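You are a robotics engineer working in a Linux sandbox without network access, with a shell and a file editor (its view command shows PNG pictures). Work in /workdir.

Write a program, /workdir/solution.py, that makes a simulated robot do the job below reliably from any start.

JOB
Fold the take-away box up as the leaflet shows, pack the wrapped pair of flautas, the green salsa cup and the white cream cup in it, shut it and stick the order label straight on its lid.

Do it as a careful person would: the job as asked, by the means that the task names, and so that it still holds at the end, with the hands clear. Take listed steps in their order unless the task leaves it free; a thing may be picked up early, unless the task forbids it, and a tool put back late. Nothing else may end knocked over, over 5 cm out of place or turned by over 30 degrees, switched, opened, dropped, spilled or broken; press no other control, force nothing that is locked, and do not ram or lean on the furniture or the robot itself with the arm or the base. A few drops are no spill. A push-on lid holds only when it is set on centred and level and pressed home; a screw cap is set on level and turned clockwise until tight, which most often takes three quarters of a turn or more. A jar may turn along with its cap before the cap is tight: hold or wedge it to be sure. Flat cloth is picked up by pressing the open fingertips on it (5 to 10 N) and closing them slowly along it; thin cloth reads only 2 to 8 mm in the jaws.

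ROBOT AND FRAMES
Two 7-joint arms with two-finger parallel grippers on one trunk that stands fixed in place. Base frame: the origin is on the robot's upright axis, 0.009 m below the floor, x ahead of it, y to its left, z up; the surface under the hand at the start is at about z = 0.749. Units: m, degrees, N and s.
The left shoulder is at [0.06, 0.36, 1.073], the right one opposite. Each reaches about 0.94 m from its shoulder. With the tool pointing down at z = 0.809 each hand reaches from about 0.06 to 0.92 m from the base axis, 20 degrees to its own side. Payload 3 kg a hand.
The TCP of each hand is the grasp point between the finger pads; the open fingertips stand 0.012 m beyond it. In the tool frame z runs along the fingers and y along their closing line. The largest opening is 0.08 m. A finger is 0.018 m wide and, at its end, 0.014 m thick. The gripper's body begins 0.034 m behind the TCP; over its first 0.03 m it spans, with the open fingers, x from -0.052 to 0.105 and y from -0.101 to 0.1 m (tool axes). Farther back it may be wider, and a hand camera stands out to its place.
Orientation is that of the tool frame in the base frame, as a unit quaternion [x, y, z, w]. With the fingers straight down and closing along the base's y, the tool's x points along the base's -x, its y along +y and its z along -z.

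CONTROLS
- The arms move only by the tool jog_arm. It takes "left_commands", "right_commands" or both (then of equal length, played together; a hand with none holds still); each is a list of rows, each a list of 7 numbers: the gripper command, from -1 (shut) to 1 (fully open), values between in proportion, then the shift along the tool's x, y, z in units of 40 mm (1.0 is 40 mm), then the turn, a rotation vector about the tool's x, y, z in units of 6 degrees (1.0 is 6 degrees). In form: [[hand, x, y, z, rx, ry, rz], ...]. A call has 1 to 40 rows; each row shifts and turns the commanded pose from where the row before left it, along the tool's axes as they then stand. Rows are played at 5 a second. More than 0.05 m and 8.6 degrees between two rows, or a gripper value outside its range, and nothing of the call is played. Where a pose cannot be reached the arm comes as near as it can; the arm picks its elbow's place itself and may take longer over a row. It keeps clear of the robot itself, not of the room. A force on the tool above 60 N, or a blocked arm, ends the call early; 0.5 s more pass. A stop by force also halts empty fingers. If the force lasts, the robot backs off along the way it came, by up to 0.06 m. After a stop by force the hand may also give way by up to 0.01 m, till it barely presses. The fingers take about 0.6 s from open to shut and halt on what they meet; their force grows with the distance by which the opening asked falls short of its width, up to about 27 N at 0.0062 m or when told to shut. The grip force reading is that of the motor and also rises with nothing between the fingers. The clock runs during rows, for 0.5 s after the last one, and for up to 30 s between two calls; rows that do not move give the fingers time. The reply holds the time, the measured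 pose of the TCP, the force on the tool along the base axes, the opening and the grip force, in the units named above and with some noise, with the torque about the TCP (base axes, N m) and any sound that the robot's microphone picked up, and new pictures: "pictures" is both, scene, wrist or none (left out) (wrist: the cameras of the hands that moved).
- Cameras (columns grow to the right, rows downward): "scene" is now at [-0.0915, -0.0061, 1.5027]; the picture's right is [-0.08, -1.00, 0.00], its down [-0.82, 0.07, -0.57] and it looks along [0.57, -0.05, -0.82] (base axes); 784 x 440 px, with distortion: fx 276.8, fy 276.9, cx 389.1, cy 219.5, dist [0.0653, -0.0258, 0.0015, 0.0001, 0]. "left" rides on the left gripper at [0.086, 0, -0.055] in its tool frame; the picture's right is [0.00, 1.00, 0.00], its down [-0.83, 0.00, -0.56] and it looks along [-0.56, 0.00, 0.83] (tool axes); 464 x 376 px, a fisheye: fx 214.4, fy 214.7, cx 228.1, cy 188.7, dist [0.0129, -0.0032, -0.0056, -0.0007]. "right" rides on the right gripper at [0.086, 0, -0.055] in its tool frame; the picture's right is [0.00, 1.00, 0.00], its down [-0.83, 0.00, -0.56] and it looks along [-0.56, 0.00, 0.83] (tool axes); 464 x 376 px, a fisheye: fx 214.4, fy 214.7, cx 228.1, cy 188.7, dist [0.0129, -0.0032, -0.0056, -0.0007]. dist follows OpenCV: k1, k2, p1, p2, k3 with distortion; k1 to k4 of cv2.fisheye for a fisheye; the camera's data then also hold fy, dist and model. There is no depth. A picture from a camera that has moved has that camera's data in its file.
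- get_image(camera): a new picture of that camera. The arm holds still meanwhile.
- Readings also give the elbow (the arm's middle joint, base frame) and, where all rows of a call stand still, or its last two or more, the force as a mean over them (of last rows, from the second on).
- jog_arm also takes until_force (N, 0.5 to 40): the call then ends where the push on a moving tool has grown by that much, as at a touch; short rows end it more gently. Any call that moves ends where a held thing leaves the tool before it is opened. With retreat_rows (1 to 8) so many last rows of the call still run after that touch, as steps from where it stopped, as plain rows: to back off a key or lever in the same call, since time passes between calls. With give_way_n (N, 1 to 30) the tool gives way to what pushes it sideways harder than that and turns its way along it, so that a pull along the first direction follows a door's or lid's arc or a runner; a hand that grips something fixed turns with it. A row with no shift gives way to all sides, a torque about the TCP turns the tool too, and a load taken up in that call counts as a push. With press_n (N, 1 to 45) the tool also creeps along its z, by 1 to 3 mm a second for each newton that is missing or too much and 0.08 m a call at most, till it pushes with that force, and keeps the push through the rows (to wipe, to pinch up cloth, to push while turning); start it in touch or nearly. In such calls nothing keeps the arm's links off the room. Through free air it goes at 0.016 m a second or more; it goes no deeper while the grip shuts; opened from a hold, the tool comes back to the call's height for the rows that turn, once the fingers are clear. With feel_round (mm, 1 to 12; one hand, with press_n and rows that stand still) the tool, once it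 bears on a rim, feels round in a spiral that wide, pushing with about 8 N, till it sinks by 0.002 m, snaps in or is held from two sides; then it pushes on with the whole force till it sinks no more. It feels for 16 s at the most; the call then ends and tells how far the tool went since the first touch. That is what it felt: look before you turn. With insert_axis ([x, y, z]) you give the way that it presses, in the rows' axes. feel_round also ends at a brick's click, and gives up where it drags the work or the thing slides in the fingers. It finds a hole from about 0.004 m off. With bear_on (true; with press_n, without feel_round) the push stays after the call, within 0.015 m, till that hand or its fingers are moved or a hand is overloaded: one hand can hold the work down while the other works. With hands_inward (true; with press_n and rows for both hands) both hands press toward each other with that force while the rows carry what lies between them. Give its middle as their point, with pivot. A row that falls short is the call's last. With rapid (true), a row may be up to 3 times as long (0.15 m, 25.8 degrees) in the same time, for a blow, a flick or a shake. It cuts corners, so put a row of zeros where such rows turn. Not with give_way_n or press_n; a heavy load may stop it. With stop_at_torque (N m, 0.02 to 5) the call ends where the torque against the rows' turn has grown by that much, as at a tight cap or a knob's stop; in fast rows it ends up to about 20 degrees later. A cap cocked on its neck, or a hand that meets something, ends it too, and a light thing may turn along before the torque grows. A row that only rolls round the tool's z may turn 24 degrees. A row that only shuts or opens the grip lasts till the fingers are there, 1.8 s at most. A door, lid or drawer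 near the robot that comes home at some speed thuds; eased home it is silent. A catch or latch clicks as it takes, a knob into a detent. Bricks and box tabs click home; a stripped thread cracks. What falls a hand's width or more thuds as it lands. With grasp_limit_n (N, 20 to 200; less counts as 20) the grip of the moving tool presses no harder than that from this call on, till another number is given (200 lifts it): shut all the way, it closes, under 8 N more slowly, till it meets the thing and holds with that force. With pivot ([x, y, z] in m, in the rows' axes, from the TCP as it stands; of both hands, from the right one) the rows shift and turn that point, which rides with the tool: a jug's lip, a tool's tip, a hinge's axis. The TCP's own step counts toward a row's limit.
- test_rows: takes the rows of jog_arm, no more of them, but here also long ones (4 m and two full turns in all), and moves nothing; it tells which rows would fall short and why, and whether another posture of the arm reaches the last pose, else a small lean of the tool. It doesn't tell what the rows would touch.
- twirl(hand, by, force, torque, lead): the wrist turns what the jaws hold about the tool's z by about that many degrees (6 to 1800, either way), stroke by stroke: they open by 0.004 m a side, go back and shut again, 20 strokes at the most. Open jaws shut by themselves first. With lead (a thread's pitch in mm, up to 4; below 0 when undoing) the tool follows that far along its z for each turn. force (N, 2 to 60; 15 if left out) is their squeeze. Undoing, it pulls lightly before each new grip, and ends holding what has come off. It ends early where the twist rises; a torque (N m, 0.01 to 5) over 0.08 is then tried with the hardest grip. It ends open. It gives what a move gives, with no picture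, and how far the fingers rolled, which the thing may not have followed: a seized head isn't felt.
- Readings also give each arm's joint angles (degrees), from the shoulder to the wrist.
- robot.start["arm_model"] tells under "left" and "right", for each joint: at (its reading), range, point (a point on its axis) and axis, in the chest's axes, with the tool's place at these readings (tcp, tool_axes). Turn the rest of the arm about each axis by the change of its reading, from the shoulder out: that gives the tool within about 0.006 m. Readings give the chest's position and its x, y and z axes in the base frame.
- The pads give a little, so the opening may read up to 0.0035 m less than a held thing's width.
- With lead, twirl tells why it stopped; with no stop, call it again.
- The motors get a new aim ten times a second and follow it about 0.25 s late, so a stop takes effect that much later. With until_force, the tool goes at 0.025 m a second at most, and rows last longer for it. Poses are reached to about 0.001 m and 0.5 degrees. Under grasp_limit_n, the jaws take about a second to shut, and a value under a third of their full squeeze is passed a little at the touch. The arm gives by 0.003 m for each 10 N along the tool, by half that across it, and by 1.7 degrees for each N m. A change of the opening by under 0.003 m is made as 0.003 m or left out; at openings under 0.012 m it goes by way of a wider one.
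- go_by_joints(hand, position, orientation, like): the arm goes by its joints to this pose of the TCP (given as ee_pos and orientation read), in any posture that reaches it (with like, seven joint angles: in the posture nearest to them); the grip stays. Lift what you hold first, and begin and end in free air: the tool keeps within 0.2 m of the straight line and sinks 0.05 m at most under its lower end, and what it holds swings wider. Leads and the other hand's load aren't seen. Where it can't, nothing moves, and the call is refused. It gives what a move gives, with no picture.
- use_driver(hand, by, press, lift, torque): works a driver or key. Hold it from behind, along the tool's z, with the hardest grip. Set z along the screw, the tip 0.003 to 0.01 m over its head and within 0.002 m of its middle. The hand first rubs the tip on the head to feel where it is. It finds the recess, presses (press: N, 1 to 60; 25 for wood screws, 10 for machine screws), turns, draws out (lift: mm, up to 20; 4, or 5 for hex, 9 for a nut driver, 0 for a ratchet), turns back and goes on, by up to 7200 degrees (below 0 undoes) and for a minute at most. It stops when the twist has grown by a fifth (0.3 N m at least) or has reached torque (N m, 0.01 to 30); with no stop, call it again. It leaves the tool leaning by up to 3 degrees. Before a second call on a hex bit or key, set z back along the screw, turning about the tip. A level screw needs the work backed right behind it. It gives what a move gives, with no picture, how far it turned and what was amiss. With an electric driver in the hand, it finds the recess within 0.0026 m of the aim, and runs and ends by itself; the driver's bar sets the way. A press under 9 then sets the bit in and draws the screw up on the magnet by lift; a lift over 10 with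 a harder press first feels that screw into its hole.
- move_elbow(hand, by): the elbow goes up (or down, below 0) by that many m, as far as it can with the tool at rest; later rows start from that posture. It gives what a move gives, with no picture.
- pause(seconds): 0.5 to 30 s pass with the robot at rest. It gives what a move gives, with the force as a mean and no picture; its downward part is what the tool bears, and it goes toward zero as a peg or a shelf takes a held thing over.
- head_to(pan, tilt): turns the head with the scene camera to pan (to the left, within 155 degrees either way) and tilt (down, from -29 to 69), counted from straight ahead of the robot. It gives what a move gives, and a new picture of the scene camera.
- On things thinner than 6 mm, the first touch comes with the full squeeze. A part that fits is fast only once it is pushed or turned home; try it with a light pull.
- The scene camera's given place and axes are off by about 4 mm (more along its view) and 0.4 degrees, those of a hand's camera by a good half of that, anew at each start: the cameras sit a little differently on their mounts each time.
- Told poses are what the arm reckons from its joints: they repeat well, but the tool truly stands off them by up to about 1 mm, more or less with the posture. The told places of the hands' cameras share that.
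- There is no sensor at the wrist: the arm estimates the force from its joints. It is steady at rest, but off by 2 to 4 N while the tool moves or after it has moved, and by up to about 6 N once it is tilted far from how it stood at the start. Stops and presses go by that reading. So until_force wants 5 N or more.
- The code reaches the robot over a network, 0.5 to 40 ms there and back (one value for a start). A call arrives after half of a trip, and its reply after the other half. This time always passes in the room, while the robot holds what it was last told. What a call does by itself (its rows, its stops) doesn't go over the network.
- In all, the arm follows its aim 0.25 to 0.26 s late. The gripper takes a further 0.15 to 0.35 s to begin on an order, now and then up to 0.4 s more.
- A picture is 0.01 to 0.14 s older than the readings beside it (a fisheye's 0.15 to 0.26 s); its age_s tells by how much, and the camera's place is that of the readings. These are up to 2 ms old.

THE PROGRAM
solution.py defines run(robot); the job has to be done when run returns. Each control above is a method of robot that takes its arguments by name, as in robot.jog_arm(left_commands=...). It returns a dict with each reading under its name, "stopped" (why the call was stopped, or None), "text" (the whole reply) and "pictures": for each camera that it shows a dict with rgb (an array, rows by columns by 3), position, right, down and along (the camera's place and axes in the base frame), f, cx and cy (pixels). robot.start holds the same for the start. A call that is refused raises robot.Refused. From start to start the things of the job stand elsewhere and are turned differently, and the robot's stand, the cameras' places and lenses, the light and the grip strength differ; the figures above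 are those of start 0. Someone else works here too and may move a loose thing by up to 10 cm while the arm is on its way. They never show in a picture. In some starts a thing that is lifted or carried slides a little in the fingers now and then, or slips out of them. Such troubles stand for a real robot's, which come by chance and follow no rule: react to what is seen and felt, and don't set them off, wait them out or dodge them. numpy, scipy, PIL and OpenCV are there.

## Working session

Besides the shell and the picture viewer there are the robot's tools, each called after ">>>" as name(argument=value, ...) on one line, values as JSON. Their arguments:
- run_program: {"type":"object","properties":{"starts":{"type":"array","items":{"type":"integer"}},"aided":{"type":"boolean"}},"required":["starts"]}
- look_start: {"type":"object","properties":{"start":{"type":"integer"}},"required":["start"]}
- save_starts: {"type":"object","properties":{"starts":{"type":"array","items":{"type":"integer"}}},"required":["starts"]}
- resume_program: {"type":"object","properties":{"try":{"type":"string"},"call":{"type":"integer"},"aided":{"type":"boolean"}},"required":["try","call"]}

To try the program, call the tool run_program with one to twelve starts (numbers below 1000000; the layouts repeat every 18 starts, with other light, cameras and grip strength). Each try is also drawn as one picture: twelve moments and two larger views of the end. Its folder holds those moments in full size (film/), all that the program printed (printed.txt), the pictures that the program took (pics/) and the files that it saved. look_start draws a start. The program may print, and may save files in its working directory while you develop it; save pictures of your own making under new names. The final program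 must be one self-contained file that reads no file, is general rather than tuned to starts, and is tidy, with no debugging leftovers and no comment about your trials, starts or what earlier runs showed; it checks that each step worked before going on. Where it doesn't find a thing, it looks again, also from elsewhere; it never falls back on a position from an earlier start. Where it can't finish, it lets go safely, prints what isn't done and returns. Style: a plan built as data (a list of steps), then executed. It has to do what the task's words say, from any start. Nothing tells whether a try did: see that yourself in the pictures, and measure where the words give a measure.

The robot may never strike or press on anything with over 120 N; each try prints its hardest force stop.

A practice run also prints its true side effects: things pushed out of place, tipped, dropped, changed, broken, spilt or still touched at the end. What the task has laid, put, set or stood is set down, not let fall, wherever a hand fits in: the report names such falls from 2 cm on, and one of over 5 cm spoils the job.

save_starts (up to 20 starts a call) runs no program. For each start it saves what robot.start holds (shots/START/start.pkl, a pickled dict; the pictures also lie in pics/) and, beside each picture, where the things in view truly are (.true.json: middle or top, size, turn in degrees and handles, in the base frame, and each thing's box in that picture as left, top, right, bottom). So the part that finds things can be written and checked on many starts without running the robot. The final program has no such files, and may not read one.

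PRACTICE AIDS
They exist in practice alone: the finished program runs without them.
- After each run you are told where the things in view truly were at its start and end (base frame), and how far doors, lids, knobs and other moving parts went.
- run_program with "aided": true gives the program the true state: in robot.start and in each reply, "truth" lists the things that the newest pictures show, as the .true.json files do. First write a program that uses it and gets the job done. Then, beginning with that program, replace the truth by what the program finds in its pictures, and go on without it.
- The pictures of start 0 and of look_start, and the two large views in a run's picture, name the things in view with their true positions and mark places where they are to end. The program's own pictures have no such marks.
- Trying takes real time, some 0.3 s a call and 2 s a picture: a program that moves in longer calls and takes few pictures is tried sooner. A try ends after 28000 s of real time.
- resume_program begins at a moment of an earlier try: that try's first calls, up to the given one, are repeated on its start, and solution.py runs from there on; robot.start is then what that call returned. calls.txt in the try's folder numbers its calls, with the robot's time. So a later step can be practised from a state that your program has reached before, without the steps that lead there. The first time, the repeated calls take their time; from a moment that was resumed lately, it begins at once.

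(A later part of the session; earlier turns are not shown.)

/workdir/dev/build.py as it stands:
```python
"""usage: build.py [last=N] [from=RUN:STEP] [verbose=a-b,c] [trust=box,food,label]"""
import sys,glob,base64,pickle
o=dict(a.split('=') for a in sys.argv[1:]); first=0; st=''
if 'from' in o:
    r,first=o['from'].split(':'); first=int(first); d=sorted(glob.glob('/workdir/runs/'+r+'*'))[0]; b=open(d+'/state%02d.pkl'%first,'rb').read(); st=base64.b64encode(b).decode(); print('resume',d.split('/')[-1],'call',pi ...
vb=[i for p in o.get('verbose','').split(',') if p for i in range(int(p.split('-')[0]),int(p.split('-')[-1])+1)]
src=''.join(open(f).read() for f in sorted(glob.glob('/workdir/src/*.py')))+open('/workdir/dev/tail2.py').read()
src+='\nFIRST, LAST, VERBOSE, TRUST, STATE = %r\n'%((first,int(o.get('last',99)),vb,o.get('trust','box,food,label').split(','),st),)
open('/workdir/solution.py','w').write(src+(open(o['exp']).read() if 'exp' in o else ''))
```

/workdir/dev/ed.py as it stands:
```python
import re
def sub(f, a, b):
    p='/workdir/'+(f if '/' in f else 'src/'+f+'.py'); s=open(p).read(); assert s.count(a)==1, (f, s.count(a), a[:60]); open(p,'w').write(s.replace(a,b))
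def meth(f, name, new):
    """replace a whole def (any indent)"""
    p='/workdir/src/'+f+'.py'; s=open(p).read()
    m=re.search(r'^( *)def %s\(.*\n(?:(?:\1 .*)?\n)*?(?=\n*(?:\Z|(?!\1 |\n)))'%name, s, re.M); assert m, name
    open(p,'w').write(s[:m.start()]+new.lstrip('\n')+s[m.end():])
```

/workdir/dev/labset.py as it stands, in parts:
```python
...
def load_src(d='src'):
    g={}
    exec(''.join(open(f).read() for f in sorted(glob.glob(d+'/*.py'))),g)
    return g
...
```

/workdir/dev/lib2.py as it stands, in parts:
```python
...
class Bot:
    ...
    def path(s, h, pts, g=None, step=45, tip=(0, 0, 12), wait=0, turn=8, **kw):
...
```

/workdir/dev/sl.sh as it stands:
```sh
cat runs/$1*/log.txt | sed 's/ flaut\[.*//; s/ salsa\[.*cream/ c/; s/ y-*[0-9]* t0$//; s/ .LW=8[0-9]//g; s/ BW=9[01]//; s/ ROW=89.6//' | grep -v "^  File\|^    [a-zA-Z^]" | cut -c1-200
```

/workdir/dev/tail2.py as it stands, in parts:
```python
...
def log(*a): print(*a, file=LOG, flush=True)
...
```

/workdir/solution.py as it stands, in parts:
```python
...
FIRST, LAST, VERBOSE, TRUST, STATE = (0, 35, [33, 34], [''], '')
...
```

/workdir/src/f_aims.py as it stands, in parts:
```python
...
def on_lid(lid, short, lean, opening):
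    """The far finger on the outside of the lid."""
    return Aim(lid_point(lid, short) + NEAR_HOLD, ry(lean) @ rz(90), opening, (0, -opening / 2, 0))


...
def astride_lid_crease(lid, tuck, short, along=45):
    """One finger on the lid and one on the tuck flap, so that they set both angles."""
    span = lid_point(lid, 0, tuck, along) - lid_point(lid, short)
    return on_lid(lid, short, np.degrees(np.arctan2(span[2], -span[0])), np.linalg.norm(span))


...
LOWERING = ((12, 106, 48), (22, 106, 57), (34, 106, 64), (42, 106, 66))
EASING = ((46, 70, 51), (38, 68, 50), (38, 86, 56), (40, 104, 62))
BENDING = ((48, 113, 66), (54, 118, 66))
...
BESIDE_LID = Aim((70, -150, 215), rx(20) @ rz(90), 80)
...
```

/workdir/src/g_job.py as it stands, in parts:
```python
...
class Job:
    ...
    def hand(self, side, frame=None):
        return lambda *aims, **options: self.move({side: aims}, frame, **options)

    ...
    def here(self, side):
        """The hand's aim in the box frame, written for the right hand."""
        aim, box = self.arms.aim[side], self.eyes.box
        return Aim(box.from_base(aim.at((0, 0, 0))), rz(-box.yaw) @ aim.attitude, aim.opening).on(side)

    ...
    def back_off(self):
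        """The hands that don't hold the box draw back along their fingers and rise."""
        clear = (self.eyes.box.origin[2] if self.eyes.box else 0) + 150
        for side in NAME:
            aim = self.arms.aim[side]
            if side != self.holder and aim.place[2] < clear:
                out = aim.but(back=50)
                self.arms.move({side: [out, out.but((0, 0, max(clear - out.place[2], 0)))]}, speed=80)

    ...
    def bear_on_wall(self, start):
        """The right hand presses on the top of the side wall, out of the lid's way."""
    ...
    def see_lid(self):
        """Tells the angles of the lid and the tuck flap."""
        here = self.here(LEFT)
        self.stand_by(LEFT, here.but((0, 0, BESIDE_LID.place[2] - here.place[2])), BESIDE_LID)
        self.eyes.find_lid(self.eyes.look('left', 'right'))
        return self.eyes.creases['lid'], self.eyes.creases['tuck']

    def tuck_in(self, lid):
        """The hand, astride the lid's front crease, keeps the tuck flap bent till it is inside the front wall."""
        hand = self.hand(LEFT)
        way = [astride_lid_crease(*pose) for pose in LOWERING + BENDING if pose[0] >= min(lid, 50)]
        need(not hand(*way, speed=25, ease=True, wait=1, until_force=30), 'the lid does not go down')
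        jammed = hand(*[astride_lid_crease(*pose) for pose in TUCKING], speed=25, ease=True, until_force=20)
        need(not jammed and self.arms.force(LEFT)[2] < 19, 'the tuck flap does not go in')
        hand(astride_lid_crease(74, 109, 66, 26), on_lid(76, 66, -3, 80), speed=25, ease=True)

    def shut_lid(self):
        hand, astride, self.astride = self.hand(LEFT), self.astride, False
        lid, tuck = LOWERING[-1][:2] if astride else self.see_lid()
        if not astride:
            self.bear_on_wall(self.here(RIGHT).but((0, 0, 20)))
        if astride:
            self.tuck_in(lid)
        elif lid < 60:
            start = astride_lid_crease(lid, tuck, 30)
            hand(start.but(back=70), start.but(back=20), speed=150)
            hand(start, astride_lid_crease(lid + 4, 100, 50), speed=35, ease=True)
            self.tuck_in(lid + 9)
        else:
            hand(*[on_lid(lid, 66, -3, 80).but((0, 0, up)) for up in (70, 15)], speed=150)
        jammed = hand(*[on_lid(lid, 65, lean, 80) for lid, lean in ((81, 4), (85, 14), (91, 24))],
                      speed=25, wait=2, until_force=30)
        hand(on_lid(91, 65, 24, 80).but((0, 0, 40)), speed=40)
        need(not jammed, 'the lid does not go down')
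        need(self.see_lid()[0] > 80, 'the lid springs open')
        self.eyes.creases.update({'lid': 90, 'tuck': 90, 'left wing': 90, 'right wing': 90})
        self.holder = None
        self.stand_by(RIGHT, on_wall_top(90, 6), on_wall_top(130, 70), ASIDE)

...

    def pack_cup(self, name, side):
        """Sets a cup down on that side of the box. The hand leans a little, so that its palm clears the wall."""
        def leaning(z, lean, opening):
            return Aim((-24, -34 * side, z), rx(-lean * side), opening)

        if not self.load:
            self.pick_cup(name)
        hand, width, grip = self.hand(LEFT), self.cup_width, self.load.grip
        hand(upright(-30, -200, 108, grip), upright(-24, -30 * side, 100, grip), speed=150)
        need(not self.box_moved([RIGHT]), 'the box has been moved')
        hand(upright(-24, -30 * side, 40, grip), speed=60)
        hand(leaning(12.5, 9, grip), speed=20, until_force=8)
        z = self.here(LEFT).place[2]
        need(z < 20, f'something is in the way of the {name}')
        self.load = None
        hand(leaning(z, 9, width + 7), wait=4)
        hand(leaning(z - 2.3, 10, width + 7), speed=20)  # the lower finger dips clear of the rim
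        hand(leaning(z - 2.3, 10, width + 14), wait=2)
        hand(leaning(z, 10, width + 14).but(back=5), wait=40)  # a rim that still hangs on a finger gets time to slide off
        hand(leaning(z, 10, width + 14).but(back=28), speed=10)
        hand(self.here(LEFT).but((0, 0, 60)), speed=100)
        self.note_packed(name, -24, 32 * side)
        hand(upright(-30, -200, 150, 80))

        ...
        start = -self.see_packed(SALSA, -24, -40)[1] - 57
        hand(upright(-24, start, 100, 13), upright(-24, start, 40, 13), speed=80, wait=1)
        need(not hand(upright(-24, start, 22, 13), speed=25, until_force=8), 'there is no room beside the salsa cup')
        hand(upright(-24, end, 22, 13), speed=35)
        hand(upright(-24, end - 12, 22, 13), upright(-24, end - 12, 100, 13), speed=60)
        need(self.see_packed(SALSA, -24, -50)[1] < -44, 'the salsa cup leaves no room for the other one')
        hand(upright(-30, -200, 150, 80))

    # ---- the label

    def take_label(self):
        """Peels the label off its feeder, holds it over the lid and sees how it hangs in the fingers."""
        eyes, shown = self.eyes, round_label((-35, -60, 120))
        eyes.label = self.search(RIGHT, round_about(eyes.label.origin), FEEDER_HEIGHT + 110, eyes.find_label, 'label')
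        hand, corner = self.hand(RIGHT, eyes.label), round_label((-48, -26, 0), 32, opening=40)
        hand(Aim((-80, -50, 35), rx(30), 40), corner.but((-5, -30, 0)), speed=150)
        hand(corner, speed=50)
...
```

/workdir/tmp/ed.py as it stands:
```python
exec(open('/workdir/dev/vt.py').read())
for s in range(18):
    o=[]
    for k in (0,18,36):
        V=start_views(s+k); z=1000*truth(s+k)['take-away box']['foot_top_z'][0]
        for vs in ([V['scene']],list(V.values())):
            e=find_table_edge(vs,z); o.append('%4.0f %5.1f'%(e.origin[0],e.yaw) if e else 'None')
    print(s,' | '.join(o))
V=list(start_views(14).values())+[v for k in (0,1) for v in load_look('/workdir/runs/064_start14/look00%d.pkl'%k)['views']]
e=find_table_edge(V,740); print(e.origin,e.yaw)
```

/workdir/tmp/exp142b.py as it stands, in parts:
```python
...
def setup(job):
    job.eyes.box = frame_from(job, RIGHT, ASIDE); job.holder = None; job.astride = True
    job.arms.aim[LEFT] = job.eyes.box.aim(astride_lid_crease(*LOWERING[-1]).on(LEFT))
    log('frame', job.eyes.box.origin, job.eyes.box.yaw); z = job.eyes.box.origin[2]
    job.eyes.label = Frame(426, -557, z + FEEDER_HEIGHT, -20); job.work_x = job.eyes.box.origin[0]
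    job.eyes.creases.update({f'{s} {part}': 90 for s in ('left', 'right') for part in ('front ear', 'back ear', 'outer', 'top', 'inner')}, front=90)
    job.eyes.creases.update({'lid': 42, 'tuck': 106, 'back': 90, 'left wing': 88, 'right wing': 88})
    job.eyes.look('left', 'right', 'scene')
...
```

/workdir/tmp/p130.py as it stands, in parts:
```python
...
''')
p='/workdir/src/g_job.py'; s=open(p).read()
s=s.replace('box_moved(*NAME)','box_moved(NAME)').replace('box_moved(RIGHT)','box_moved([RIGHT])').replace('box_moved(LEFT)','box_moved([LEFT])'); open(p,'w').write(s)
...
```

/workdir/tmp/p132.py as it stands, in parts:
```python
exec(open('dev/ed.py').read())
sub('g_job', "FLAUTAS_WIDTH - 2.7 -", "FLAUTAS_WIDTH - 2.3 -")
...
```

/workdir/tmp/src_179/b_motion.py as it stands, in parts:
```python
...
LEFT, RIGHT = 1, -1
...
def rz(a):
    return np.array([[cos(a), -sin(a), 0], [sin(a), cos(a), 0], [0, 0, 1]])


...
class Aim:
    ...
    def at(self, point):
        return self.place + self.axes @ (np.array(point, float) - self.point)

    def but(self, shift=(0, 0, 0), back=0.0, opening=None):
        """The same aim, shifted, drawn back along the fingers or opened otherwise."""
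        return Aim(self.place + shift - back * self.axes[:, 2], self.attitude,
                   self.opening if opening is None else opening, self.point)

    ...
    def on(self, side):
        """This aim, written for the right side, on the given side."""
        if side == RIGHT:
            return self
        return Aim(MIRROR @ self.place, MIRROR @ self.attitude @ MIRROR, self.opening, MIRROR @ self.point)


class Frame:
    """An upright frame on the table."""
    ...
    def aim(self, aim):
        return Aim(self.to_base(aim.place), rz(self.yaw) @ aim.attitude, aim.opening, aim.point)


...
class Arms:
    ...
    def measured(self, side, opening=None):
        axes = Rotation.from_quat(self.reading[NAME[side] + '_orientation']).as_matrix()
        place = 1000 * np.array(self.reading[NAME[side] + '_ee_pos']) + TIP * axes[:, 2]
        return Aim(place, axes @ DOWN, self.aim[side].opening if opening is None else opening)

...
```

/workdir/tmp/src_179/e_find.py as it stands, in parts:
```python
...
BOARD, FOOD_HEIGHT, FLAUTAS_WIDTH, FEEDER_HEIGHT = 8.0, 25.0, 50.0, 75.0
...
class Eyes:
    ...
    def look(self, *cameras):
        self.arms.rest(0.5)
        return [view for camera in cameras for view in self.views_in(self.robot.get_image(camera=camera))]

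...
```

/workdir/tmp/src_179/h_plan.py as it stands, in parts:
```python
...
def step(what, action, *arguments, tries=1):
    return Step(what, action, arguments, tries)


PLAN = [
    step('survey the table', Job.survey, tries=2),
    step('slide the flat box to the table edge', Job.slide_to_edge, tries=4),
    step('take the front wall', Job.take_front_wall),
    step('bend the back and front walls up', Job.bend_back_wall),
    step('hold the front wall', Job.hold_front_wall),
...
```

```bash
cd /workdir && sh dev/sl.sh 183 | sed -n '7,40p'
```

```text
   box [458 -18 0] moved 10 err [-3.3 -0.3  0.4] L 51/49 TF 88/88
 t609 R[-46 -94 80] w0.0  :: FR[0 -2 -1] box[5 0 1] y-0 t0 L=50 TF=86
 t611 R[-46 -94 58] d[-0 1 7] w0.0 stopped in row 8 (right hand): TOUCH :: FR[1 -3 1] box[6 0 1] y-0 t0 L=51 TF=84
 t612 R[-46 -93 72] d[1 -0 2] w0.0 F[0 -3 10]  :: FR[0 -3 10] box[6 0 1] y-0 t0 L=51 TF=84 c[-22 32 16]
 t613 R[413 -112 806] d[1 1 5] w0.0 F[0 -3 17]  :: FR[0 -3 17] box[6 0 1] y-0 t0 L=51 TF=84 c[-22 32 16]
   look 2 right box[6 0 1] y-0 t0 L=51 TF=84 c[-22 32 16]
   box [463 -17 0] moved 6 err [-0.9  1.2  0.1] L 51/51 TF 82/84
 t614 L[14 -45 113] d[3 -6 -8] w69.2  :: FR[0 -3 17] box[1 -1 1] y-0 t0 L=51 TF=84 c[-28 31 16]
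TROUBLE Traceback (most recent call last):
         ~~~~~~~~^^^^
    ~~~~~~~~~~~~~~~^^^^^^^^^^^^^^^^^^^^^^^^^^^^^^^^^^^^^^^^^^^^^^^^^^^^^^^^^^^^^^^^^^^^^^
       ~^^^^^^^^
                                    ~~~~~~~~~^^^^^^^^^^^^^^^^^^^^^^^^^^^^^^^^
           ~~~~~~~~~~~~~~^^^^^^^^^^^^^^^^^^^^^^^^^^^^^^^^^^^^^^^^^^^^^^^^^^^^^^^^^^^^^^^^^^^^^^^^
                          frame or self.eyes.box, **options)
                          ^^^^^^^^^^^^^^^^^^^^^^^^^^^^^^^^^^
                ~~~~~^^^^^^^^^^^^^^^^^^^^
                     ~~~~~~~~~~~~~~~~~~^^^^^^^^^^^^^^^^^^^^^^^
                  ~~~~~~~~~~~~~~~^^^^^^
           ~~~~~~~~~~~~^^
Refused: 1.0050940919207108 is not a number from -1 to 1

   look 3 left right box[1 -1 1] y-0 t0 L=51 TF=84 c[-28 31 16]
 t617 L[448 -67 896] w72.1  :: FR[0 -3 17] box[1 -1 1] y-0 t0 L=24 TF=69 ROW=89.8
 t621 R[-20 -205 170] w79.9  :: FR[-1 -1 -1] box[-6 -2 1] y-1 t0 L=20 TF=69
   look 4 right box[-6 -2 1] y-1 t0 L=20 TF=69
   box [454 -19 -1] moved 11 err [-3.2 -0.5 -0.2] L 23/20 TF 41/69
 t627 R[-46 -94 80] w0.0  :: FR[1 -3 -0] box[-1 -1 1] y-1 t0 L=17 TF=69
 t629 R[-46 -94 58] d[0 0 8] w0.0 stopped in row 8 (right hand): TOUCH :: FR[-2 -3 0] box[-2 -1 1] y-2 t0 L=17 TF=69
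 t630 R[-46 -93 72] d[0 -1 2] w0.0 F[-2 -3 5]  :: FR[-2 -3 5] box[-2 -1 1] y-2 t0 L=17 TF=69
 t631 R[406 -113 806] d[1 0 5] w0.0 F[-1 -3 16]  :: FR[-1 -3 16] box[-2 -1 1] y-2 t0 L=17 TF=69
== 34 shut the lid @49
 t634 L[27 -45 105] d[3 -2 18] w70.8 stopped in row 11 (left hand): TOUCH :: FR[-1 -3 2] box[-3 -2 1] y-1 t0 L=26 TF=72
TROUBLE the lid does not go down
```

```bash
cd /workdir && sed -i 's/grep -v "[^"]*"/grep -v "^  File\\|^    [a-zA-Z]\\|\\^\\^\\|~~"/' dev/sl.sh && sh dev/sl.sh 183 | sed -n '/does not go down/,$p' | grep -v look | cut -c1-150 | head -28; python - <<'E'
exec(open('dev/ed.py').read())
sub('f_aims','((46, 70, 51), (38, 68, 50), (38, 86, 56), (40, 104, 62))','((46, 70, 50), (38, 68, 49), (38, 86, 56), (40, 104, 62))')
sub('g_job','''        clear = (self.eyes.box.origin[2] if self.eyes.box else 0) + 150
''','''        self.astride, clear = False, (self.eyes.box.origin[2] if self.eyes.box else 0) + 150
''')
sub('g_job','''        hand, astride, self.astride = self.hand(LEFT), self.astride, False
        lid, tuck = LOWERING[-1][:2] if astride else self.see_lid()
        if not astride:
            self.bear_on_wall(self.here(RIGHT).but((0, 0, 20)))
        if astride:
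            self.tuck_in(lid)
        elif lid < 60:
            start = astride_lid_crease(lid, tuck, 30)
            hand(start.but(back=70), start.but(back=20), speed=150)
            hand(start, astride_lid_crease(lid + 4, 100, 50), speed=35, ease=True)
            self.tuck_in(lid + 9)
        else:
            hand(*[on_lid(lid, 66, -3, 80).but((0, 0, up)) for up in (70, 15)], speed=150)
''','''        hand = self.hand(LEFT)
        if self.astride:
            self.tuck_in(LOWERING[-1][0])
        else:
            self.take_lid_anew()
''')
sub('g_job','''    def shut_lid(self):
''','''    def take_lid_anew(self):
        """Sets both hands back on a box whose lid has sprung open, and tucks the flap in if it is out."""
        hand, (lid, tuck) = self.hand(LEFT), self.see_lid()
        self.bear_on_wall(self.here(RIGHT).but((0, 0, 20)))
        if lid < 60:
            start = astride_lid_crease(lid, tuck, 30)
            hand(start.but(back=70), start.but(back=20), speed=150)
            hand(start, astride_lid_crease(lid + 4, 100, 50), speed=35, ease=True)
            self.tuck_in(lid + 9)
        else:
            hand(*[on_lid(lid, 66, -3, 80).but((0, 0, up)) for up in (70, 15)], speed=150)

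    def shut_lid(self):
''')
import sys; sys.path.insert(0,'dev')
from labset import load_src
g=load_src()
print([round(g['astride_lid_crease'](*p).opening,1) for p in g['EASING']+g['LOWERING']])
E
python dev/build.py last=35 verbose=33-34 trust= exp=tmp/exp142b.py
```

```text
TROUBLE the lid does not go down
 t636 L[453 -67 913] w70.8  :: FR[-1 -4 1] box[-4 -1 1] y-1 t0 L=11 TF=69
 t639 L[70 150 215] w79.8  :: FR[-1 -3 1] box[-4 -1 1] y-1 t0 L=11 TF=69
   box [452 -18 -2] moved 3 err [2.2 2.2 0.1] L 12/11 TF 65/69
 t642 R[-46 -94 80] w0.0  :: FR[0 -2 -1] box[-2 -2 1] y-0 t0 L=11 TF=69
 t644 R[-46 -94 58] d[-0 0 7] w0.0 stopped in row 8 (right hand): TOUCH :: FR[1 -2 1] box[-2 -2 1] y-0 t0 L=11 TF=69
 t645 R[-46 -93 72] d[0 -0 2] w0.0 F[1 -0 6]  :: FR[1 -0 6] box[-2 -2 1] y-0 t0 L=11 TF=69
 t646 R[403 -111 806] d[1 2 5] w0.0 F[1 0 17]  :: FR[1 0 17] box[-2 -3 1] y-0 t0 L=11 RIW=87 RWT=94 TF=69
 t648 L[56 -45 168] w64.8  :: FR[1 -0 16] box[-2 -3 1] y-0 t0 L=11 RIW=86 RWT=94 TF=69
 t649 L[44 -45 152] w64.8  :: FR[1 0 16] box[-2 -3 1] y-0 t0 L=11 RIW=86 RWT=94 TF=69
 t651 L[44 -45 131] w62.2  :: FR[1 -0 17] box[-2 -3 1] y-0 t0 L=16 RIW=86 RWT=94 TF=101
 t652 L[40 -45 123] w65.7  :: FR[2 0 17] box[-2 -3 1] y-0 t0 L=22 RIW=86 RWT=94 TF=106
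 t654 L[32 -45 111] w69.9  :: FR[1 -0 17] box[-2 -3 1] y-0 t0 L=34 RIW=86 RWT=94 TF=107
 t655 L[27 -45 105] w69.7  :: FR[1 -0 17] box[-2 -3 1] y-0 t0 L=42 RIW=86 RWT=94 TF=108
 t656 L[23 -45 101] d[1 0 4] w65.9 F[1 -0 9]  :: FR[2 -0 17] box[-2 -3 1] y-0 t0 L=43 RIW=86 RWT=95 TF=116
 t657 L[19 -45 97] w62.2  :: FR[1 -2 17] box[-1 -4 1] y-0 t0 L=53 RIW=85 RWT=95 TF=118 c[-27 30 16]
 t658 L[16 -45 92] w62.2  :: FR[1 -1 18] box[-1 -4 1] y-0 t0 L=59 RIW=85 RWT=95 TF=120 c[-27 30 16]
 t659 L[14 -45 88] d[0 -0 3] w62.4 F[-5 -3 6]  :: FR[2 -1 16] box[-1 -4 1] y-0 t0 L=61 RIW=85 RWT=95 TF=119 c[-27 30 16]
 t660 L[12 -45 84] d[1 -0 4] w62.7 g2 F[-3 0 9]  :: FR[2 -1 16] box[-1 -4 1] y-0 t0 L=63 RIW=85 RWT=95 TF=117 c[-27 30 16]
 t661 L[11 -45 80] d[1 -0 5] w62.7 g2 F[-3 1 11]  :: FR[2 -2 17] box[-1 -4 1] y-0 t0 L=66 RIW=85 RWT=95 TF=116 c[-27 30 16]
 t662 L[10 -45 79] d[2 0 2] w79.9  :: FR[0 -1 16] box[-2 -4 1] y-0 t0 L=70 RIW=85 RWT=95 TF=103 c[-28 31 16]
 t664 L[7 -45 65] d[2 0 4] w79.7 F[-1 0 9]  :: FR[-0 -1 16] box[-3 -3 1] y-0 t0 L=91 RIW=85 RWT=95 ROW=89.7 c[-29 31 16]
 t666 L[7 -45 105] w79.9  :: FR[-0 -1 16] box[-3 -3 1] y-0 t0 L=90 RIW=85 RWT=95 ROW=89.7 c[-29 31 16]
 t668 L[70 150 215] w79.9  :: FR[-2 -1 17] box[-3 -3 1] y-0 t0 L=90 RIW=85 RWT=95 ROW=89.7 c[-29 31 16]
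   box [451 -20 -1] moved 3 err [1.7 1.3 0.8] L 91/90 TF 101/89
 t674 R[-20 -205 170] w79.9  :: FR[0 1 -0] box[-2 -3 1] y-1 t0 L=90 RIW=85 RWT=94 c[-27 31 16]
== 35 check the lid @130
 t677 L[70 40 200] d[0 -2 -1] w79.9  
[np.float64(79.4), np.float64(79.4), np.float64(76.0), np.float64(69.2), np.float64(58.1), np.float64(64.2), np.float64(69.4), np.float64(70.9)]
```

>>> resume_program(try="179_start142", call=402, aided=true)

```text
start 142: the program ran to its end; ended at 646 s after 79 calls; force stops 0; side effects: none; picture: runs/184_start142/film.png
truly, at the start (base frame, m): take-away box middle [0.429, -0.102, 0.738], turned -96.0 degrees; wrapped pair of flautas middle [0.469, 0.309, 0.757], turned -12.0 degrees; take-away box inside top [0.433, -0.103, 0.739], turned -96.0 degrees; green salsa cup middle [0.41, 0.23, 0.758], turned -12.0 degrees; white cream cup middle [0.49, 0.213, 0.758], turned -12.0 degrees; order label middle [0.426, -0.557, 0.811], turned -72.0 degrees; take-away box right lid wing middle [0.602, -0.232, 0.738], turned to 0.0 degrees (shut 90.0, open 0.0); take-away box right back ear middle [0.507, -0.234, 0.738], turned to 0.0 degrees (shut 90.0, open 0.0); take-away box lid middle [0.613, -0.122, 0.738], turned to -0.0 degrees (shut 90.0, open 0.0); take-away box tuck flap middle [0.7, -0.132, 0.738], turned to -0.0 degrees (shut 90.0, open 0.0); take-away box back wall middle [0.522, -0.112, 0.738], turned to -0.0 degrees (shut 90.0, open 0.0); take-away box right outer wall middle [0.415, -0.232, 0.738], turned to 0.0 degrees (shut 90.0, open 0.0); take-away box right wall top middle [0.412, -0.266, 0.738], turned to 0.0 degrees (shut 90.0, open 0.0); take-away box right inner wall middle [0.408, -0.3,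 0.738], turned to 0.0 degrees (shut 90.0, open 0.0); pink prep board middle [0.458, 0.258, 0.74], turned -12.0 degrees; take-away box left lid wing middle [0.625, -0.013, 0.738], turned to 0.0 degrees (shut 90.0, open 0.0)
truly, at the end (base frame, m): order label middle [0.426, -0.557, 0.811], turned -72.0 degrees; take-away box right wall top middle [0.464, -0.113, 0.801], turned to 90.8 degrees (shut 90.0, open 0.0); take-away box left wall top middle [0.463, 0.077, 0.801], turned to 89.2 degrees (shut 90.0, open 0.0); take-away box lid middle [0.464, -0.018, 0.799], turned to 90.7 degrees (shut 90.0, open 0.0); take-away box right outer wall middle [0.464, -0.117, 0.77], turned to 89.6 degrees (shut 90.0, open 0.0); take-away box back wall middle [0.524, -0.018, 0.769], turned to 91.1 degrees (shut 90.0, open 0.0); take-away box right lid wing middle [0.464, -0.106, 0.775], turned to 88.4 degrees (shut 90.0, open 0.0); take-away box right inner wall middle [0.464, -0.11, 0.77], turned to 89.1 degrees (shut 90.0, open 0.0); take-away box left inner wall middle [0.463, 0.073, 0.77], turned to 90.2 degrees (shut 90.0, open 0.0); take-away box left outer wall middle [0.463, 0.08, 0.77], turned to 89.6 degrees (shut 90.0, open 0.0); take-away box tuck flap middle [0.404, -0.019, 0.769], turned to 88.9 degrees (shut 90.0, open 0.0); take-away box front wall middle [0.401, -0.019, 0.769], turned to 89.2 degrees (shut 90.0, open 0.0); pink prep board middle [0.458, 0.258, 0.74], turned -12.0 degrees; label feeder middle [0.451, -0.549, 0.774], turned -72.0 degrees; box leaflet middle [0.892, -0.057, 0.869], turned -93.0 degrees; striped tortilla cloth middle [0.695, 0.37, 0.754], its own corners [[0.8, 0.332, 0.74], [0.75, 0.413, 0.743], [0.646, 0.344, 0.744], [0.732,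 0.366, 0.759]], 19% lying open
truly, parts that move: take-away box right lid wing turns from 90 (shut) to 0 (open) degrees: 0 at the start, 0 to 88.5 on the way, 88.4 at the end; take-away box right back ear turns from 90 (shut) to 0 (open) degrees: 0 at the start, 0 to 0 on the way, 0 at the end; take-away box lid turns from 90 (shut) to 0 (open) degrees: -0 at the start, -0 to 91 on the way, 90.7 at the end; take-away box tuck flap turns from 90 (shut) to 0 (open) degrees: -0 at the start, -0 to 118.5 on the way, 88.9 at the end; take-away box back wall turns from 90 (shut) to 0 (open) degrees: -0 at the start, -0 to 91.2 on the way, 91.1 at the end; take-away box right outer wall turns from 90 (shut) to 0 (open) degrees: 0 at the start, 0 to 90 on the way, 89.6 at the end; take-away box right wall top turns from 90 (shut) to 0 (open) degrees: 0 at the start, 0 to 90.8 on the way, 90.8 at the end; take-away box right inner wall turns from 90 (shut) to 0 (open) degrees: 0 at the start, 0 to 89.2 on the way, 89.1 at the end
```

```bash
cd /workdir && sh dev/sl.sh 184 | sed -n '11,36p' | cut -c1-150
```

```text
 t613 R[413 -112 806] d[0 1 5] w0.0 F[0 -4 16]  :: FR[0 -4 16] box[6 -1 1] y-0 t0 L=51 TF=83 c[-21 32 16]
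   look 2 right box[6 -1 1] y-0 t0 L=51 TF=83 c[-21 32 16]
   box [464 -17 -0] moved 7 err [-0.1  2.  -0.3] L 51/51 TF 81/83
 t616 L[13 -45 114] w79.2  :: FR[0 -4 16] box[-1 -1 1] y0 t0 L=45 TF=73 ROW=89.7
 t617 L[20 -45 121] w79.2  :: FR[-1 -4 17] box[-1 -1 1] y0 t0 L=36 TF=72 ROW=89.8
 t618 L[24 -45 115] w76.4  :: FR[1 -4 16] box[-1 -1 1] y0 t0 L=38 TF=88 ROW=89.8
 t619 L[26 -45 109] w68.0  :: FR[1 -3 16] box[-1 -1 1] y0 t0 L=41 TF=106
== 34 shut the lid @35
 t620 L[27 -45 105] w71.3  :: FR[1 -4 16] box[-1 -1 1] y0 t0 L=43 TF=107
 t621 L[23 -45 101] w66.6  :: FR[1 -3 16] box[-1 -1 1] y0 t0 L=50 TF=114
 t622 L[19 -45 97] w62.9  :: FR[1 -4 16] box[0 -1 1] y0 t0 L=56 TF=118 ROW=89.7
 t623 L[16 -45 92] d[-2 -1 -2] w62.9  :: FR[1 -4 15] box[0 -1 1] y0 t0 L=62 TF=117 c[-29 32 16]
 t624 L[14 -45 88] w61.7 g2  :: FR[1 -4 16] box[0 -1 1] y0 t0 L=64 TF=118 c[-29 31 16]
 t625 L[12 -45 84] d[1 -1 2] w62.2 g4 F[-2 1 7]  :: FR[1 -3 16] box[0 -1 1] y0 t0 L=66 TF=116 c[-29 31 16]
 t627 L[11 -45 80] d[1 -1 2] w65.9 g3 F[-3 -0 8]  :: FR[1 -3 16] box[1 -1 1] y0 t0 L=70 TF=109 c[-28 31 16]
 t628 L[10 -45 79] w79.9  :: FR[-1 -4 16] box[0 -1 1] y0 t0 L=75 TF=101 ROW=89.8 c[-30 32 16]
 t630 L[7 -45 65] d[2 -1 4] w79.2 F[-2 1 12]  :: FR[-0 -4 16] box[-1 -1 1] y0 t0 L=91 ROW=90.0 c[-29 31 16]
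 t632 L[7 -45 105] d[-0 -1 -2] w79.9  :: FR[0 -4 16] box[-1 -1 1] y0 t0 L=91 ROW=90.0 c[-29 31 16]
 t634 L[70 150 215] d[-0 -2 -2] w79.9  :: FR[-1 -2 16] box[-1 -1 1] y0 t0 L=91 ROW=89.9 c[-29 31 16]
   look 3 left right box[-1 -1 1] y0 t0 L=91 ROW=89.9 c[-29 31 16]
   box [465 -16 1] moved 3 err [2.  1.9 1.2] L 92/91 TF 100/89
 t640 R[-20 -205 170] w79.9  :: FR[0 -0 2] box[-2 -2 1] y-1 t0 L=91 c[-29 31 16]
== 35 check the lid @74
 t644 L[70 40 200] d[-0 2 0] w79.9  
   by joints left [32 14 3 120 -1 46 -143] None
   look 4 left right box[-2 -2 1] y-1 t0 L=91 c[-29 31 16]
```

```bash
cd /workdir
grep -n "\-24" src/g_job.py; python - <<'E'
import re
s=open('src/g_job.py').read()
a=s.index('    def pack_cup('); b=s.index('    # ---- the label')
s=s[:a]+s[a:b].replace('-24,','CUP_ROW,')+s[b:]
open('src/g_job.py','w').write(s)
E
sed -n 1,14p src/f_aims.py
```

```text
294:        hand(tilted(astride_side(-245, 40, 37)), tilted(astride_side(-245, -16, 37)), speed=160)
440:        self.eyes.creases['lid'] = -24
715:            return Aim((-24, -34 * side, z), rx(-lean * side), opening)
720:        hand(upright(-30, -200, 108, grip), upright(-24, -30 * side, 100, grip), speed=150)
722:        hand(upright(-24, -30 * side, 40, grip), speed=60)
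733:        self.note_packed(name, -24, 32 * side)
739:        start = -self.see_packed(SALSA, -24, -40)[1] - 57
740:        hand(upright(-24, start, 100, 13), upright(-24, start, 40, 13), speed=80, wait=1)
741:        need(not hand(upright(-24, start, 22, 13), speed=25, until_force=8), 'there is no room beside the salsa cup')
742:        hand(upright(-24, end, 22, 13), speed=35)
743:        hand(upright(-24, end - 12, 22, 13), upright(-24, end - 12, 100, 13), speed=60)
744:        need(self.see_packed(SALSA, -24, -50)[1] < -44, 'the salsa cup leaves no room for the other one')
759:        self.move({RIGHT: [round_label((0, -240, 190), 15), shown.but((0, 0, 65))], LEFT: [OVER_LID]}, speed=120)


# ---------------------------------------------------------------- places for the hands
# They lie in the box frame and are written for the right hand; the left one takes them mirrored.

ASIDE = Aim((-20, -205, 170), rx(25), 80)
ON_BACK_WALL = Aim((95, -38, CARD), ry(38), 80, (-9, 0, 0))
LID_TOP = 65.5
NEAR_HOLD = (0, 45, 0)  # the lid is pushed close to the other hand, or the box would turn about it

# How far the work reaches out to a side at the height of the board or the feeder: v against u.
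FLAP_SWEEP = ((-100, -80, 75, 130), (170, 252, 252, 170))
FLAT_FLAP = ((-72, -62, 62, 72), (160, 238, 238, 160))
WALL_WORK = ((-195, -25, 115, 175), (215, 330, 335, 225))
```

```bash
cd /workdir && python - <<'E'
exec(open('dev/ed.py').read())
sub('f_aims','LID_TOP = 65.5\n','LID_TOP = 65.5\nCUP_ROW = -22  # the cups stand clear of the flautas and leave the tuck flap room at the front wall\n')
E
cat > tmp/exp142c.py <<'E'

def frame_from(job, side, aim):
    m = job.arms.measured(side); a = aim.on(side)
    R = m.attitude @ a.attitude.T; yaw = np.degrees(np.arctan2(R[1, 0], R[0, 0]))
    return Frame(*(m.at(a.point) - rz(yaw) @ a.place), yaw)
def setup(job):
    job.eyes.box = frame_from(job, LEFT, BESIDE_LID); job.holder = RIGHT; job.astride = False; job.eyes.box.origin[2] = 736.7
    job.arms.aim[RIGHT] = job.arms.measured(RIGHT, 0).but((0, -1, -5))
    log('frame', job.eyes.box.origin, job.eyes.box.yaw); z = job.eyes.box.origin[2]
    job.eyes.label = Frame(426, -557, z + FEEDER_HEIGHT, -20); job.work_x = job.eyes.box.origin[0]
    job.eyes.creases.update({f'{s} {part}': 90 for s in ('left', 'right') for part in ('front ear', 'back ear', 'outer', 'top', 'inner')}, front=90)
    job.eyes.creases.update({'lid': 42, 'tuck': 106, 'back': 90, 'left wing': 88, 'right wing': 88})
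    job.eyes.look('left', 'right', 'scene')
PLAN[33] = step('setup', setup); FIRST = 33
E
sed -n '/^_hand/,/^Job.hand/p' tmp/exp142b.py >> tmp/exp142c.py
python dev/build.py last=34 verbose=34 trust= exp=tmp/exp142c.py
```

```text
(no output)
```

>>> resume_program(try="179_start142", call=414, aided=true)

```text
start 142: the program ran to its end; ended at 711 s after 164 calls; force stops 1, the hardest at 64 N; side effects: none; picture: runs/185_start142/film.png
truly, at the start (base frame, m): take-away box middle [0.429, -0.102, 0.738], turned -96.0 degrees; wrapped pair of flautas middle [0.469, 0.309, 0.757], turned -12.0 degrees; take-away box inside top [0.433, -0.103, 0.739], turned -96.0 degrees; green salsa cup middle [0.41, 0.23, 0.758], turned -12.0 degrees; white cream cup middle [0.49, 0.213, 0.758], turned -12.0 degrees; order label middle [0.426, -0.557, 0.811], turned -72.0 degrees; take-away box right lid wing middle [0.602, -0.232, 0.738], turned to 0.0 degrees (shut 90.0, open 0.0); take-away box right back ear middle [0.507, -0.234, 0.738], turned to 0.0 degrees (shut 90.0, open 0.0); take-away box lid middle [0.613, -0.122, 0.738], turned to -0.0 degrees (shut 90.0, open 0.0); take-away box tuck flap middle [0.7, -0.132, 0.738], turned to -0.0 degrees (shut 90.0, open 0.0); take-away box back wall middle [0.522, -0.112, 0.738], turned to -0.0 degrees (shut 90.0, open 0.0); take-away box right outer wall middle [0.415, -0.232, 0.738], turned to 0.0 degrees (shut 90.0, open 0.0); take-away box right wall top middle [0.412, -0.266, 0.738], turned to 0.0 degrees (shut 90.0, open 0.0); take-away box right inner wall middle [0.408, -0.3, 0.738], turned to 0.0 degrees (shut 90.0, open 0.0); pink prep board middle [0.458, 0.258, 0.74], turned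 -12.0 degrees; take-away box left lid wing middle [0.625, -0.013, 0.738], turned to 0.0 degrees (shut 90.0, open 0.0)
truly, at the end (base frame, m): take-away box middle [0.469, -0.055, 0.738], turned -89.0 degrees; order label middle [0.426, -0.557, 0.811], turned -72.0 degrees; take-away box right wall top middle [0.471, -0.15, 0.801], turned to 94.3 degrees (shut 90.0, open 0.0); take-away box right lid wing middle [0.467, -0.142, 0.79], turned to 88.7 degrees (shut 90.0, open 0.0); take-away box right outer wall middle [0.471, -0.153, 0.77], turned to 89.6 degrees (shut 90.0, open 0.0); take-away box lid middle [0.471, -0.055, 0.813], turned to 77.4 degrees (shut 90.0, open 0.0); take-away box tuck flap middle [0.411, -0.056, 0.797], turned to 99.4 degrees (shut 90.0, open 0.0); take-away box front wall middle [0.407, -0.056, 0.769], turned to 89.4 degrees (shut 90.0, open 0.0); take-away box back wall middle [0.53, -0.053, 0.769], turned to 90.9 degrees (shut 90.0, open 0.0); take-away box left wall top middle [0.467, 0.041, 0.801], turned to 89.1 degrees (shut 90.0, open 0.0); take-away box left lid wing middle [0.463, 0.033, 0.79], turned to 88.7 degrees (shut 90.0, open 0.0); take-away box left outer wall middle [0.467, 0.044, 0.77], turned to 89.6 degrees (shut 90.0, open 0.0); take-away box left inner wall middle [0.467, 0.037, 0.77], turned to 90.2 degrees (shut 90.0, open 0.0); pink prep board middle [0.458, 0.258, 0.74], turned -12.0 degrees; striped tortilla cloth middle [0.695, 0.37, 0.754], its own corners [[0.8, 0.332, 0.74], [0.75, 0.413, 0.743], [0.646, 0.344, 0.744], [0.732, 0.366, 0.759]], 19% lying open; label feeder middle [0.451, -0.549, 0.774], turned -72.0 degrees
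truly, parts that move: take-away box right lid wing turns from 90 (shut) to 0 (open) degrees: 0 at the start, 0 to 92.8 on the way, 88.7 at the end; take-away box right back ear turns from 90 (shut) to 0 (open) degrees: 0 at the start, 0 to 0 on the way, 0 at the end; take-away box lid turns from 90 (shut) to 0 (open) degrees: -0 at the start, -0 to 79.4 on the way, 77.4 at the end; take-away box tuck flap turns from 90 (shut) to 0 (open) degrees: -0 at the start, -0 to 120.6 on the way, 99.4 at the end; take-away box back wall turns from 90 (shut) to 0 (open) degrees: -0 at the start, -0 to 91.2 on the way, 90.9 at the end; take-away box right outer wall turns from 90 (shut) to 0 (open) degrees: 0 at the start, 0 to 90.4 on the way, 89.6 at the end; take-away box right wall top turns from 90 (shut) to 0 (open) degrees: 0 at the start, 0 to 94.9 on the way, 94.3 at the end; take-away box right inner wall turns from 90 (shut) to 0 (open) degrees: 0 at the start, 0 to 89.2 on the way, 85 at the end
Trying to shut the lid: the lid springs open
Trying to shut the lid: stopped in row 5 (left hand): the force on the tool passed its limit at 64 N (the readings are from after the stop); the commanded pose is now the measured one
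Trying to shut the lid: the lid springs open
```

```bash
cd /workdir && sh dev/sl.sh 185 | head -42 | cut -c1-150
```

```text
== 33 setup @0
frame [461.2 -18.5 736.7] 0.2534160831590708
   look 0 left right scene box[7 2 1] y-0 t0 L=36 TF=69
== 34 shut the lid @4
 t624 L[70 150 215] w79.9  :: FR[0 -4 11] box[7 2 1] y-0 t0 L=36 TF=69 ROW=90.0
   look 1 left right box[7 2 1] y-0 t0 L=36 TF=69 ROW=90.0
   box [469 -14 -1] moved 11 err [ 1.3  2.3 -1.2] L 37/36 TF 66/69
 t629 R[-46 -94 80] w0.0  :: FR[-0 -2 -1] box[-1 -2 1] y1 t0 L=36 TF=69
 t631 R[-46 -94 58] d[-1 1 7] w0.0 stopped in row 8 (right hand): TOUCH :: FR[-0 -4 0] box[-1 -2 1] y1 t0 L=36 TF=69
 t632 R[-47 -92 72] d[-0 0 2] w0.0 F[-1 -4 6]  :: FR[-2 -4 6] box[-1 -2 1] y1 t0 L=36 TF=69 ROW=89.7
 t633 R[420 -106 806] d[0 1 5] w0.0 F[-2 -3 15]  :: FR[-2 -3 15] box[-1 -2 1] y1 t0 L=36 RIW=88 RWT=92 TF=69 ROW=90.0
 t635 L[14 -45 156] w65.0  :: FR[-3 -3 16] box[-1 -2 1] y1 t0 L=36 RIW=86 RWT=94 TF=69 ROW=89.9
 t637 L[10 -45 137] w65.0  :: FR[-2 -3 15] box[-1 -2 1] y1 t0 L=36 RIW=86 RWT=94 TF=69 ROW=90.0
 t638 L[18 -45 118] w62.3  :: FR[-2 -3 14] box[-1 -2 1] y1 t0 L=41 RIW=86 RWT=94 TF=100 ROW=90.0
 t640 L[23 -45 101] d[0 -1 3] w65.4 F[-1 -0 6]  :: FR[-1 -3 14] box[-0 -2 1] y1 t0 L=46 RIW=86 RWT=94 TF=113 ROW=90.0
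 t641 L[19 -45 97] d[3 -1 8] w60.6 F[3 1 17]  :: FR[-2 -4 14] box[-1 -2 1] y1 t0 L=46 RIW=86 RWT=95 TF=121 ROW=89.7
 t642 L[16 -45 92] d[0 -1 3] w60.9  :: FR[-2 -3 14] box[-0 -2 1] y1 t0 L=59 RIW=86 RWT=95 TF=118
 t643 L[14 -45 88] d[-0 -1 4] w61.2 g3 F[-5 -3 5]  :: FR[-1 -2 13] box[-0 -2 1] y1 t0 L=62 RIW=86 RWT=95 TF=116
 t644 L[12 -45 84] d[1 -1 4] w62.6 g3 F[-3 -2 7]  :: FR[-1 -3 13] box[-0 -2 1] y0 t0 L=66 RIW=86 RWT=95 TF=113
 t645 L[11 -45 80] d[2 -1 6] w62.9 g3 F[-1 1 9]  :: FR[-1 -3 13] box[-0 -2 1] y0 t0 L=67 RIW=86 RWT=95 TF=112
 t647 L[10 -45 79] d[2 1 2] w79.9  :: FR[-3 -4 15] box[-1 -1 1] y1 t0 L=71 RIW=85 RWT=95 TF=102
 t649 L[7 -45 65] d[4 -0 12] w78.5 F[-4 5 25]  :: FR[-3 -5 14] box[-1 -2 1] y1 t0 L=77 RIW=85 RLW=93 RWT=95 TF=100
 t650 L[7 -45 105] w79.9  :: FR[-3 -4 14] box[-1 -2 1] y1 t0 L=77 RIW=85 RLW=93 RWT=95 TF=100
 t653 L[70 150 215] w79.9  :: FR[-2 -4 15] box[-1 -1 1] y1 t0 L=77 RIW=85 RLW=92 RWT=95 TF=100
   by joints left [11 4 10 133 29 40 -92] None
   look 2 left right box[-1 -1 1] y1 t0 L=77 RIW=85 RLW=92 RWT=95 TF=100
   box [470 -14 1] moved 3 err [1.7 1.2 1. ] L 77/77 TF 93/100
TROUBLE the lid springs open
   look 3 left right box[-2 -1 1] y-1 t0 L=77 RIW=85 RLW=92 RWT=95 TF=100
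 t659 L[70 150 215] w79.9  :: FR[-2 -4 15] box[-2 -1 1] y-1 t0 L=77 RIW=85 RLW=92 RWT=95 TF=100
   look 4 left right box[-2 -1 1] y-1 t0 L=77 RIW=85 RLW=92 RWT=95 TF=100
   box [470 -14 1] moved 1 err [1.7 1.3 0.5] L 77/77 TF 92/100
 t662 R[-46 -94 80] w0.0  :: FR[-2 -2 -1] box[-2 -1 1] y-1 t0 L=43 RIW=85 RWT=94 TF=70
 t664 R[-46 -94 58] d[0 -0 7] w0.0 stopped in row 8 (right hand): TOUCH :: FR[0 -3 2] box[-2 -2 1] y-1 t0 L=40 RIW=85 RWT=94 TF=70
 t665 R[-46 -93 72] d[0 0 2] w0.0 F[1 -3 6]  :: FR[1 -3 6] box[-2 -2 1] y-1 t0 L=40 RIW=85 RWT=94 TF=70
 t666 R[425 -108 806] d[0 2 5] w0.0 F[0 -3 15]  :: FR[0 -3 15] box[-2 -2 1] y-1 t0 L=40 RIW=85 RWT=95 TF=70 ROW=89.7
 t669 L[10 -45 92] d[3 -2 21] w80.2 F[-8 6 38]  :: FR[2 -5 16] box[-1 -4 1] y-2 t0 BW=85 L=52 RIW=85 RWT=94 TF=82 ROW=90.1
 t670 L[7 -45 65] d[9 -6 54] w80.1 F[-1 0 12] stopped in row 5 (left hand): the force on the tool passed its limit at 64 N (the readings are from afte
TROUBLE stopped in row 5 (left hand): the force on the tool passed its limit at 64 N (the readings are from after the stop); the commanded pose is now
   look 5 left right box[7 -4 1] y-1 t0 L=44 RIW=85 RWT=94 TF=74
 t673 L[440 -65 900] d[0 2 -4] w79.9  :: FR[-2 -2 6] box[3 -3 1] y-1 t0 L=39 RIW=85 RWT=94 TF=70
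 t674 L[70 150 215] d[3 2 -10] w79.9  :: FR[-2 -4 7] box[3 -3 1] y-1 t0 L=39 RIW=85 RWT=94 TF=70
```

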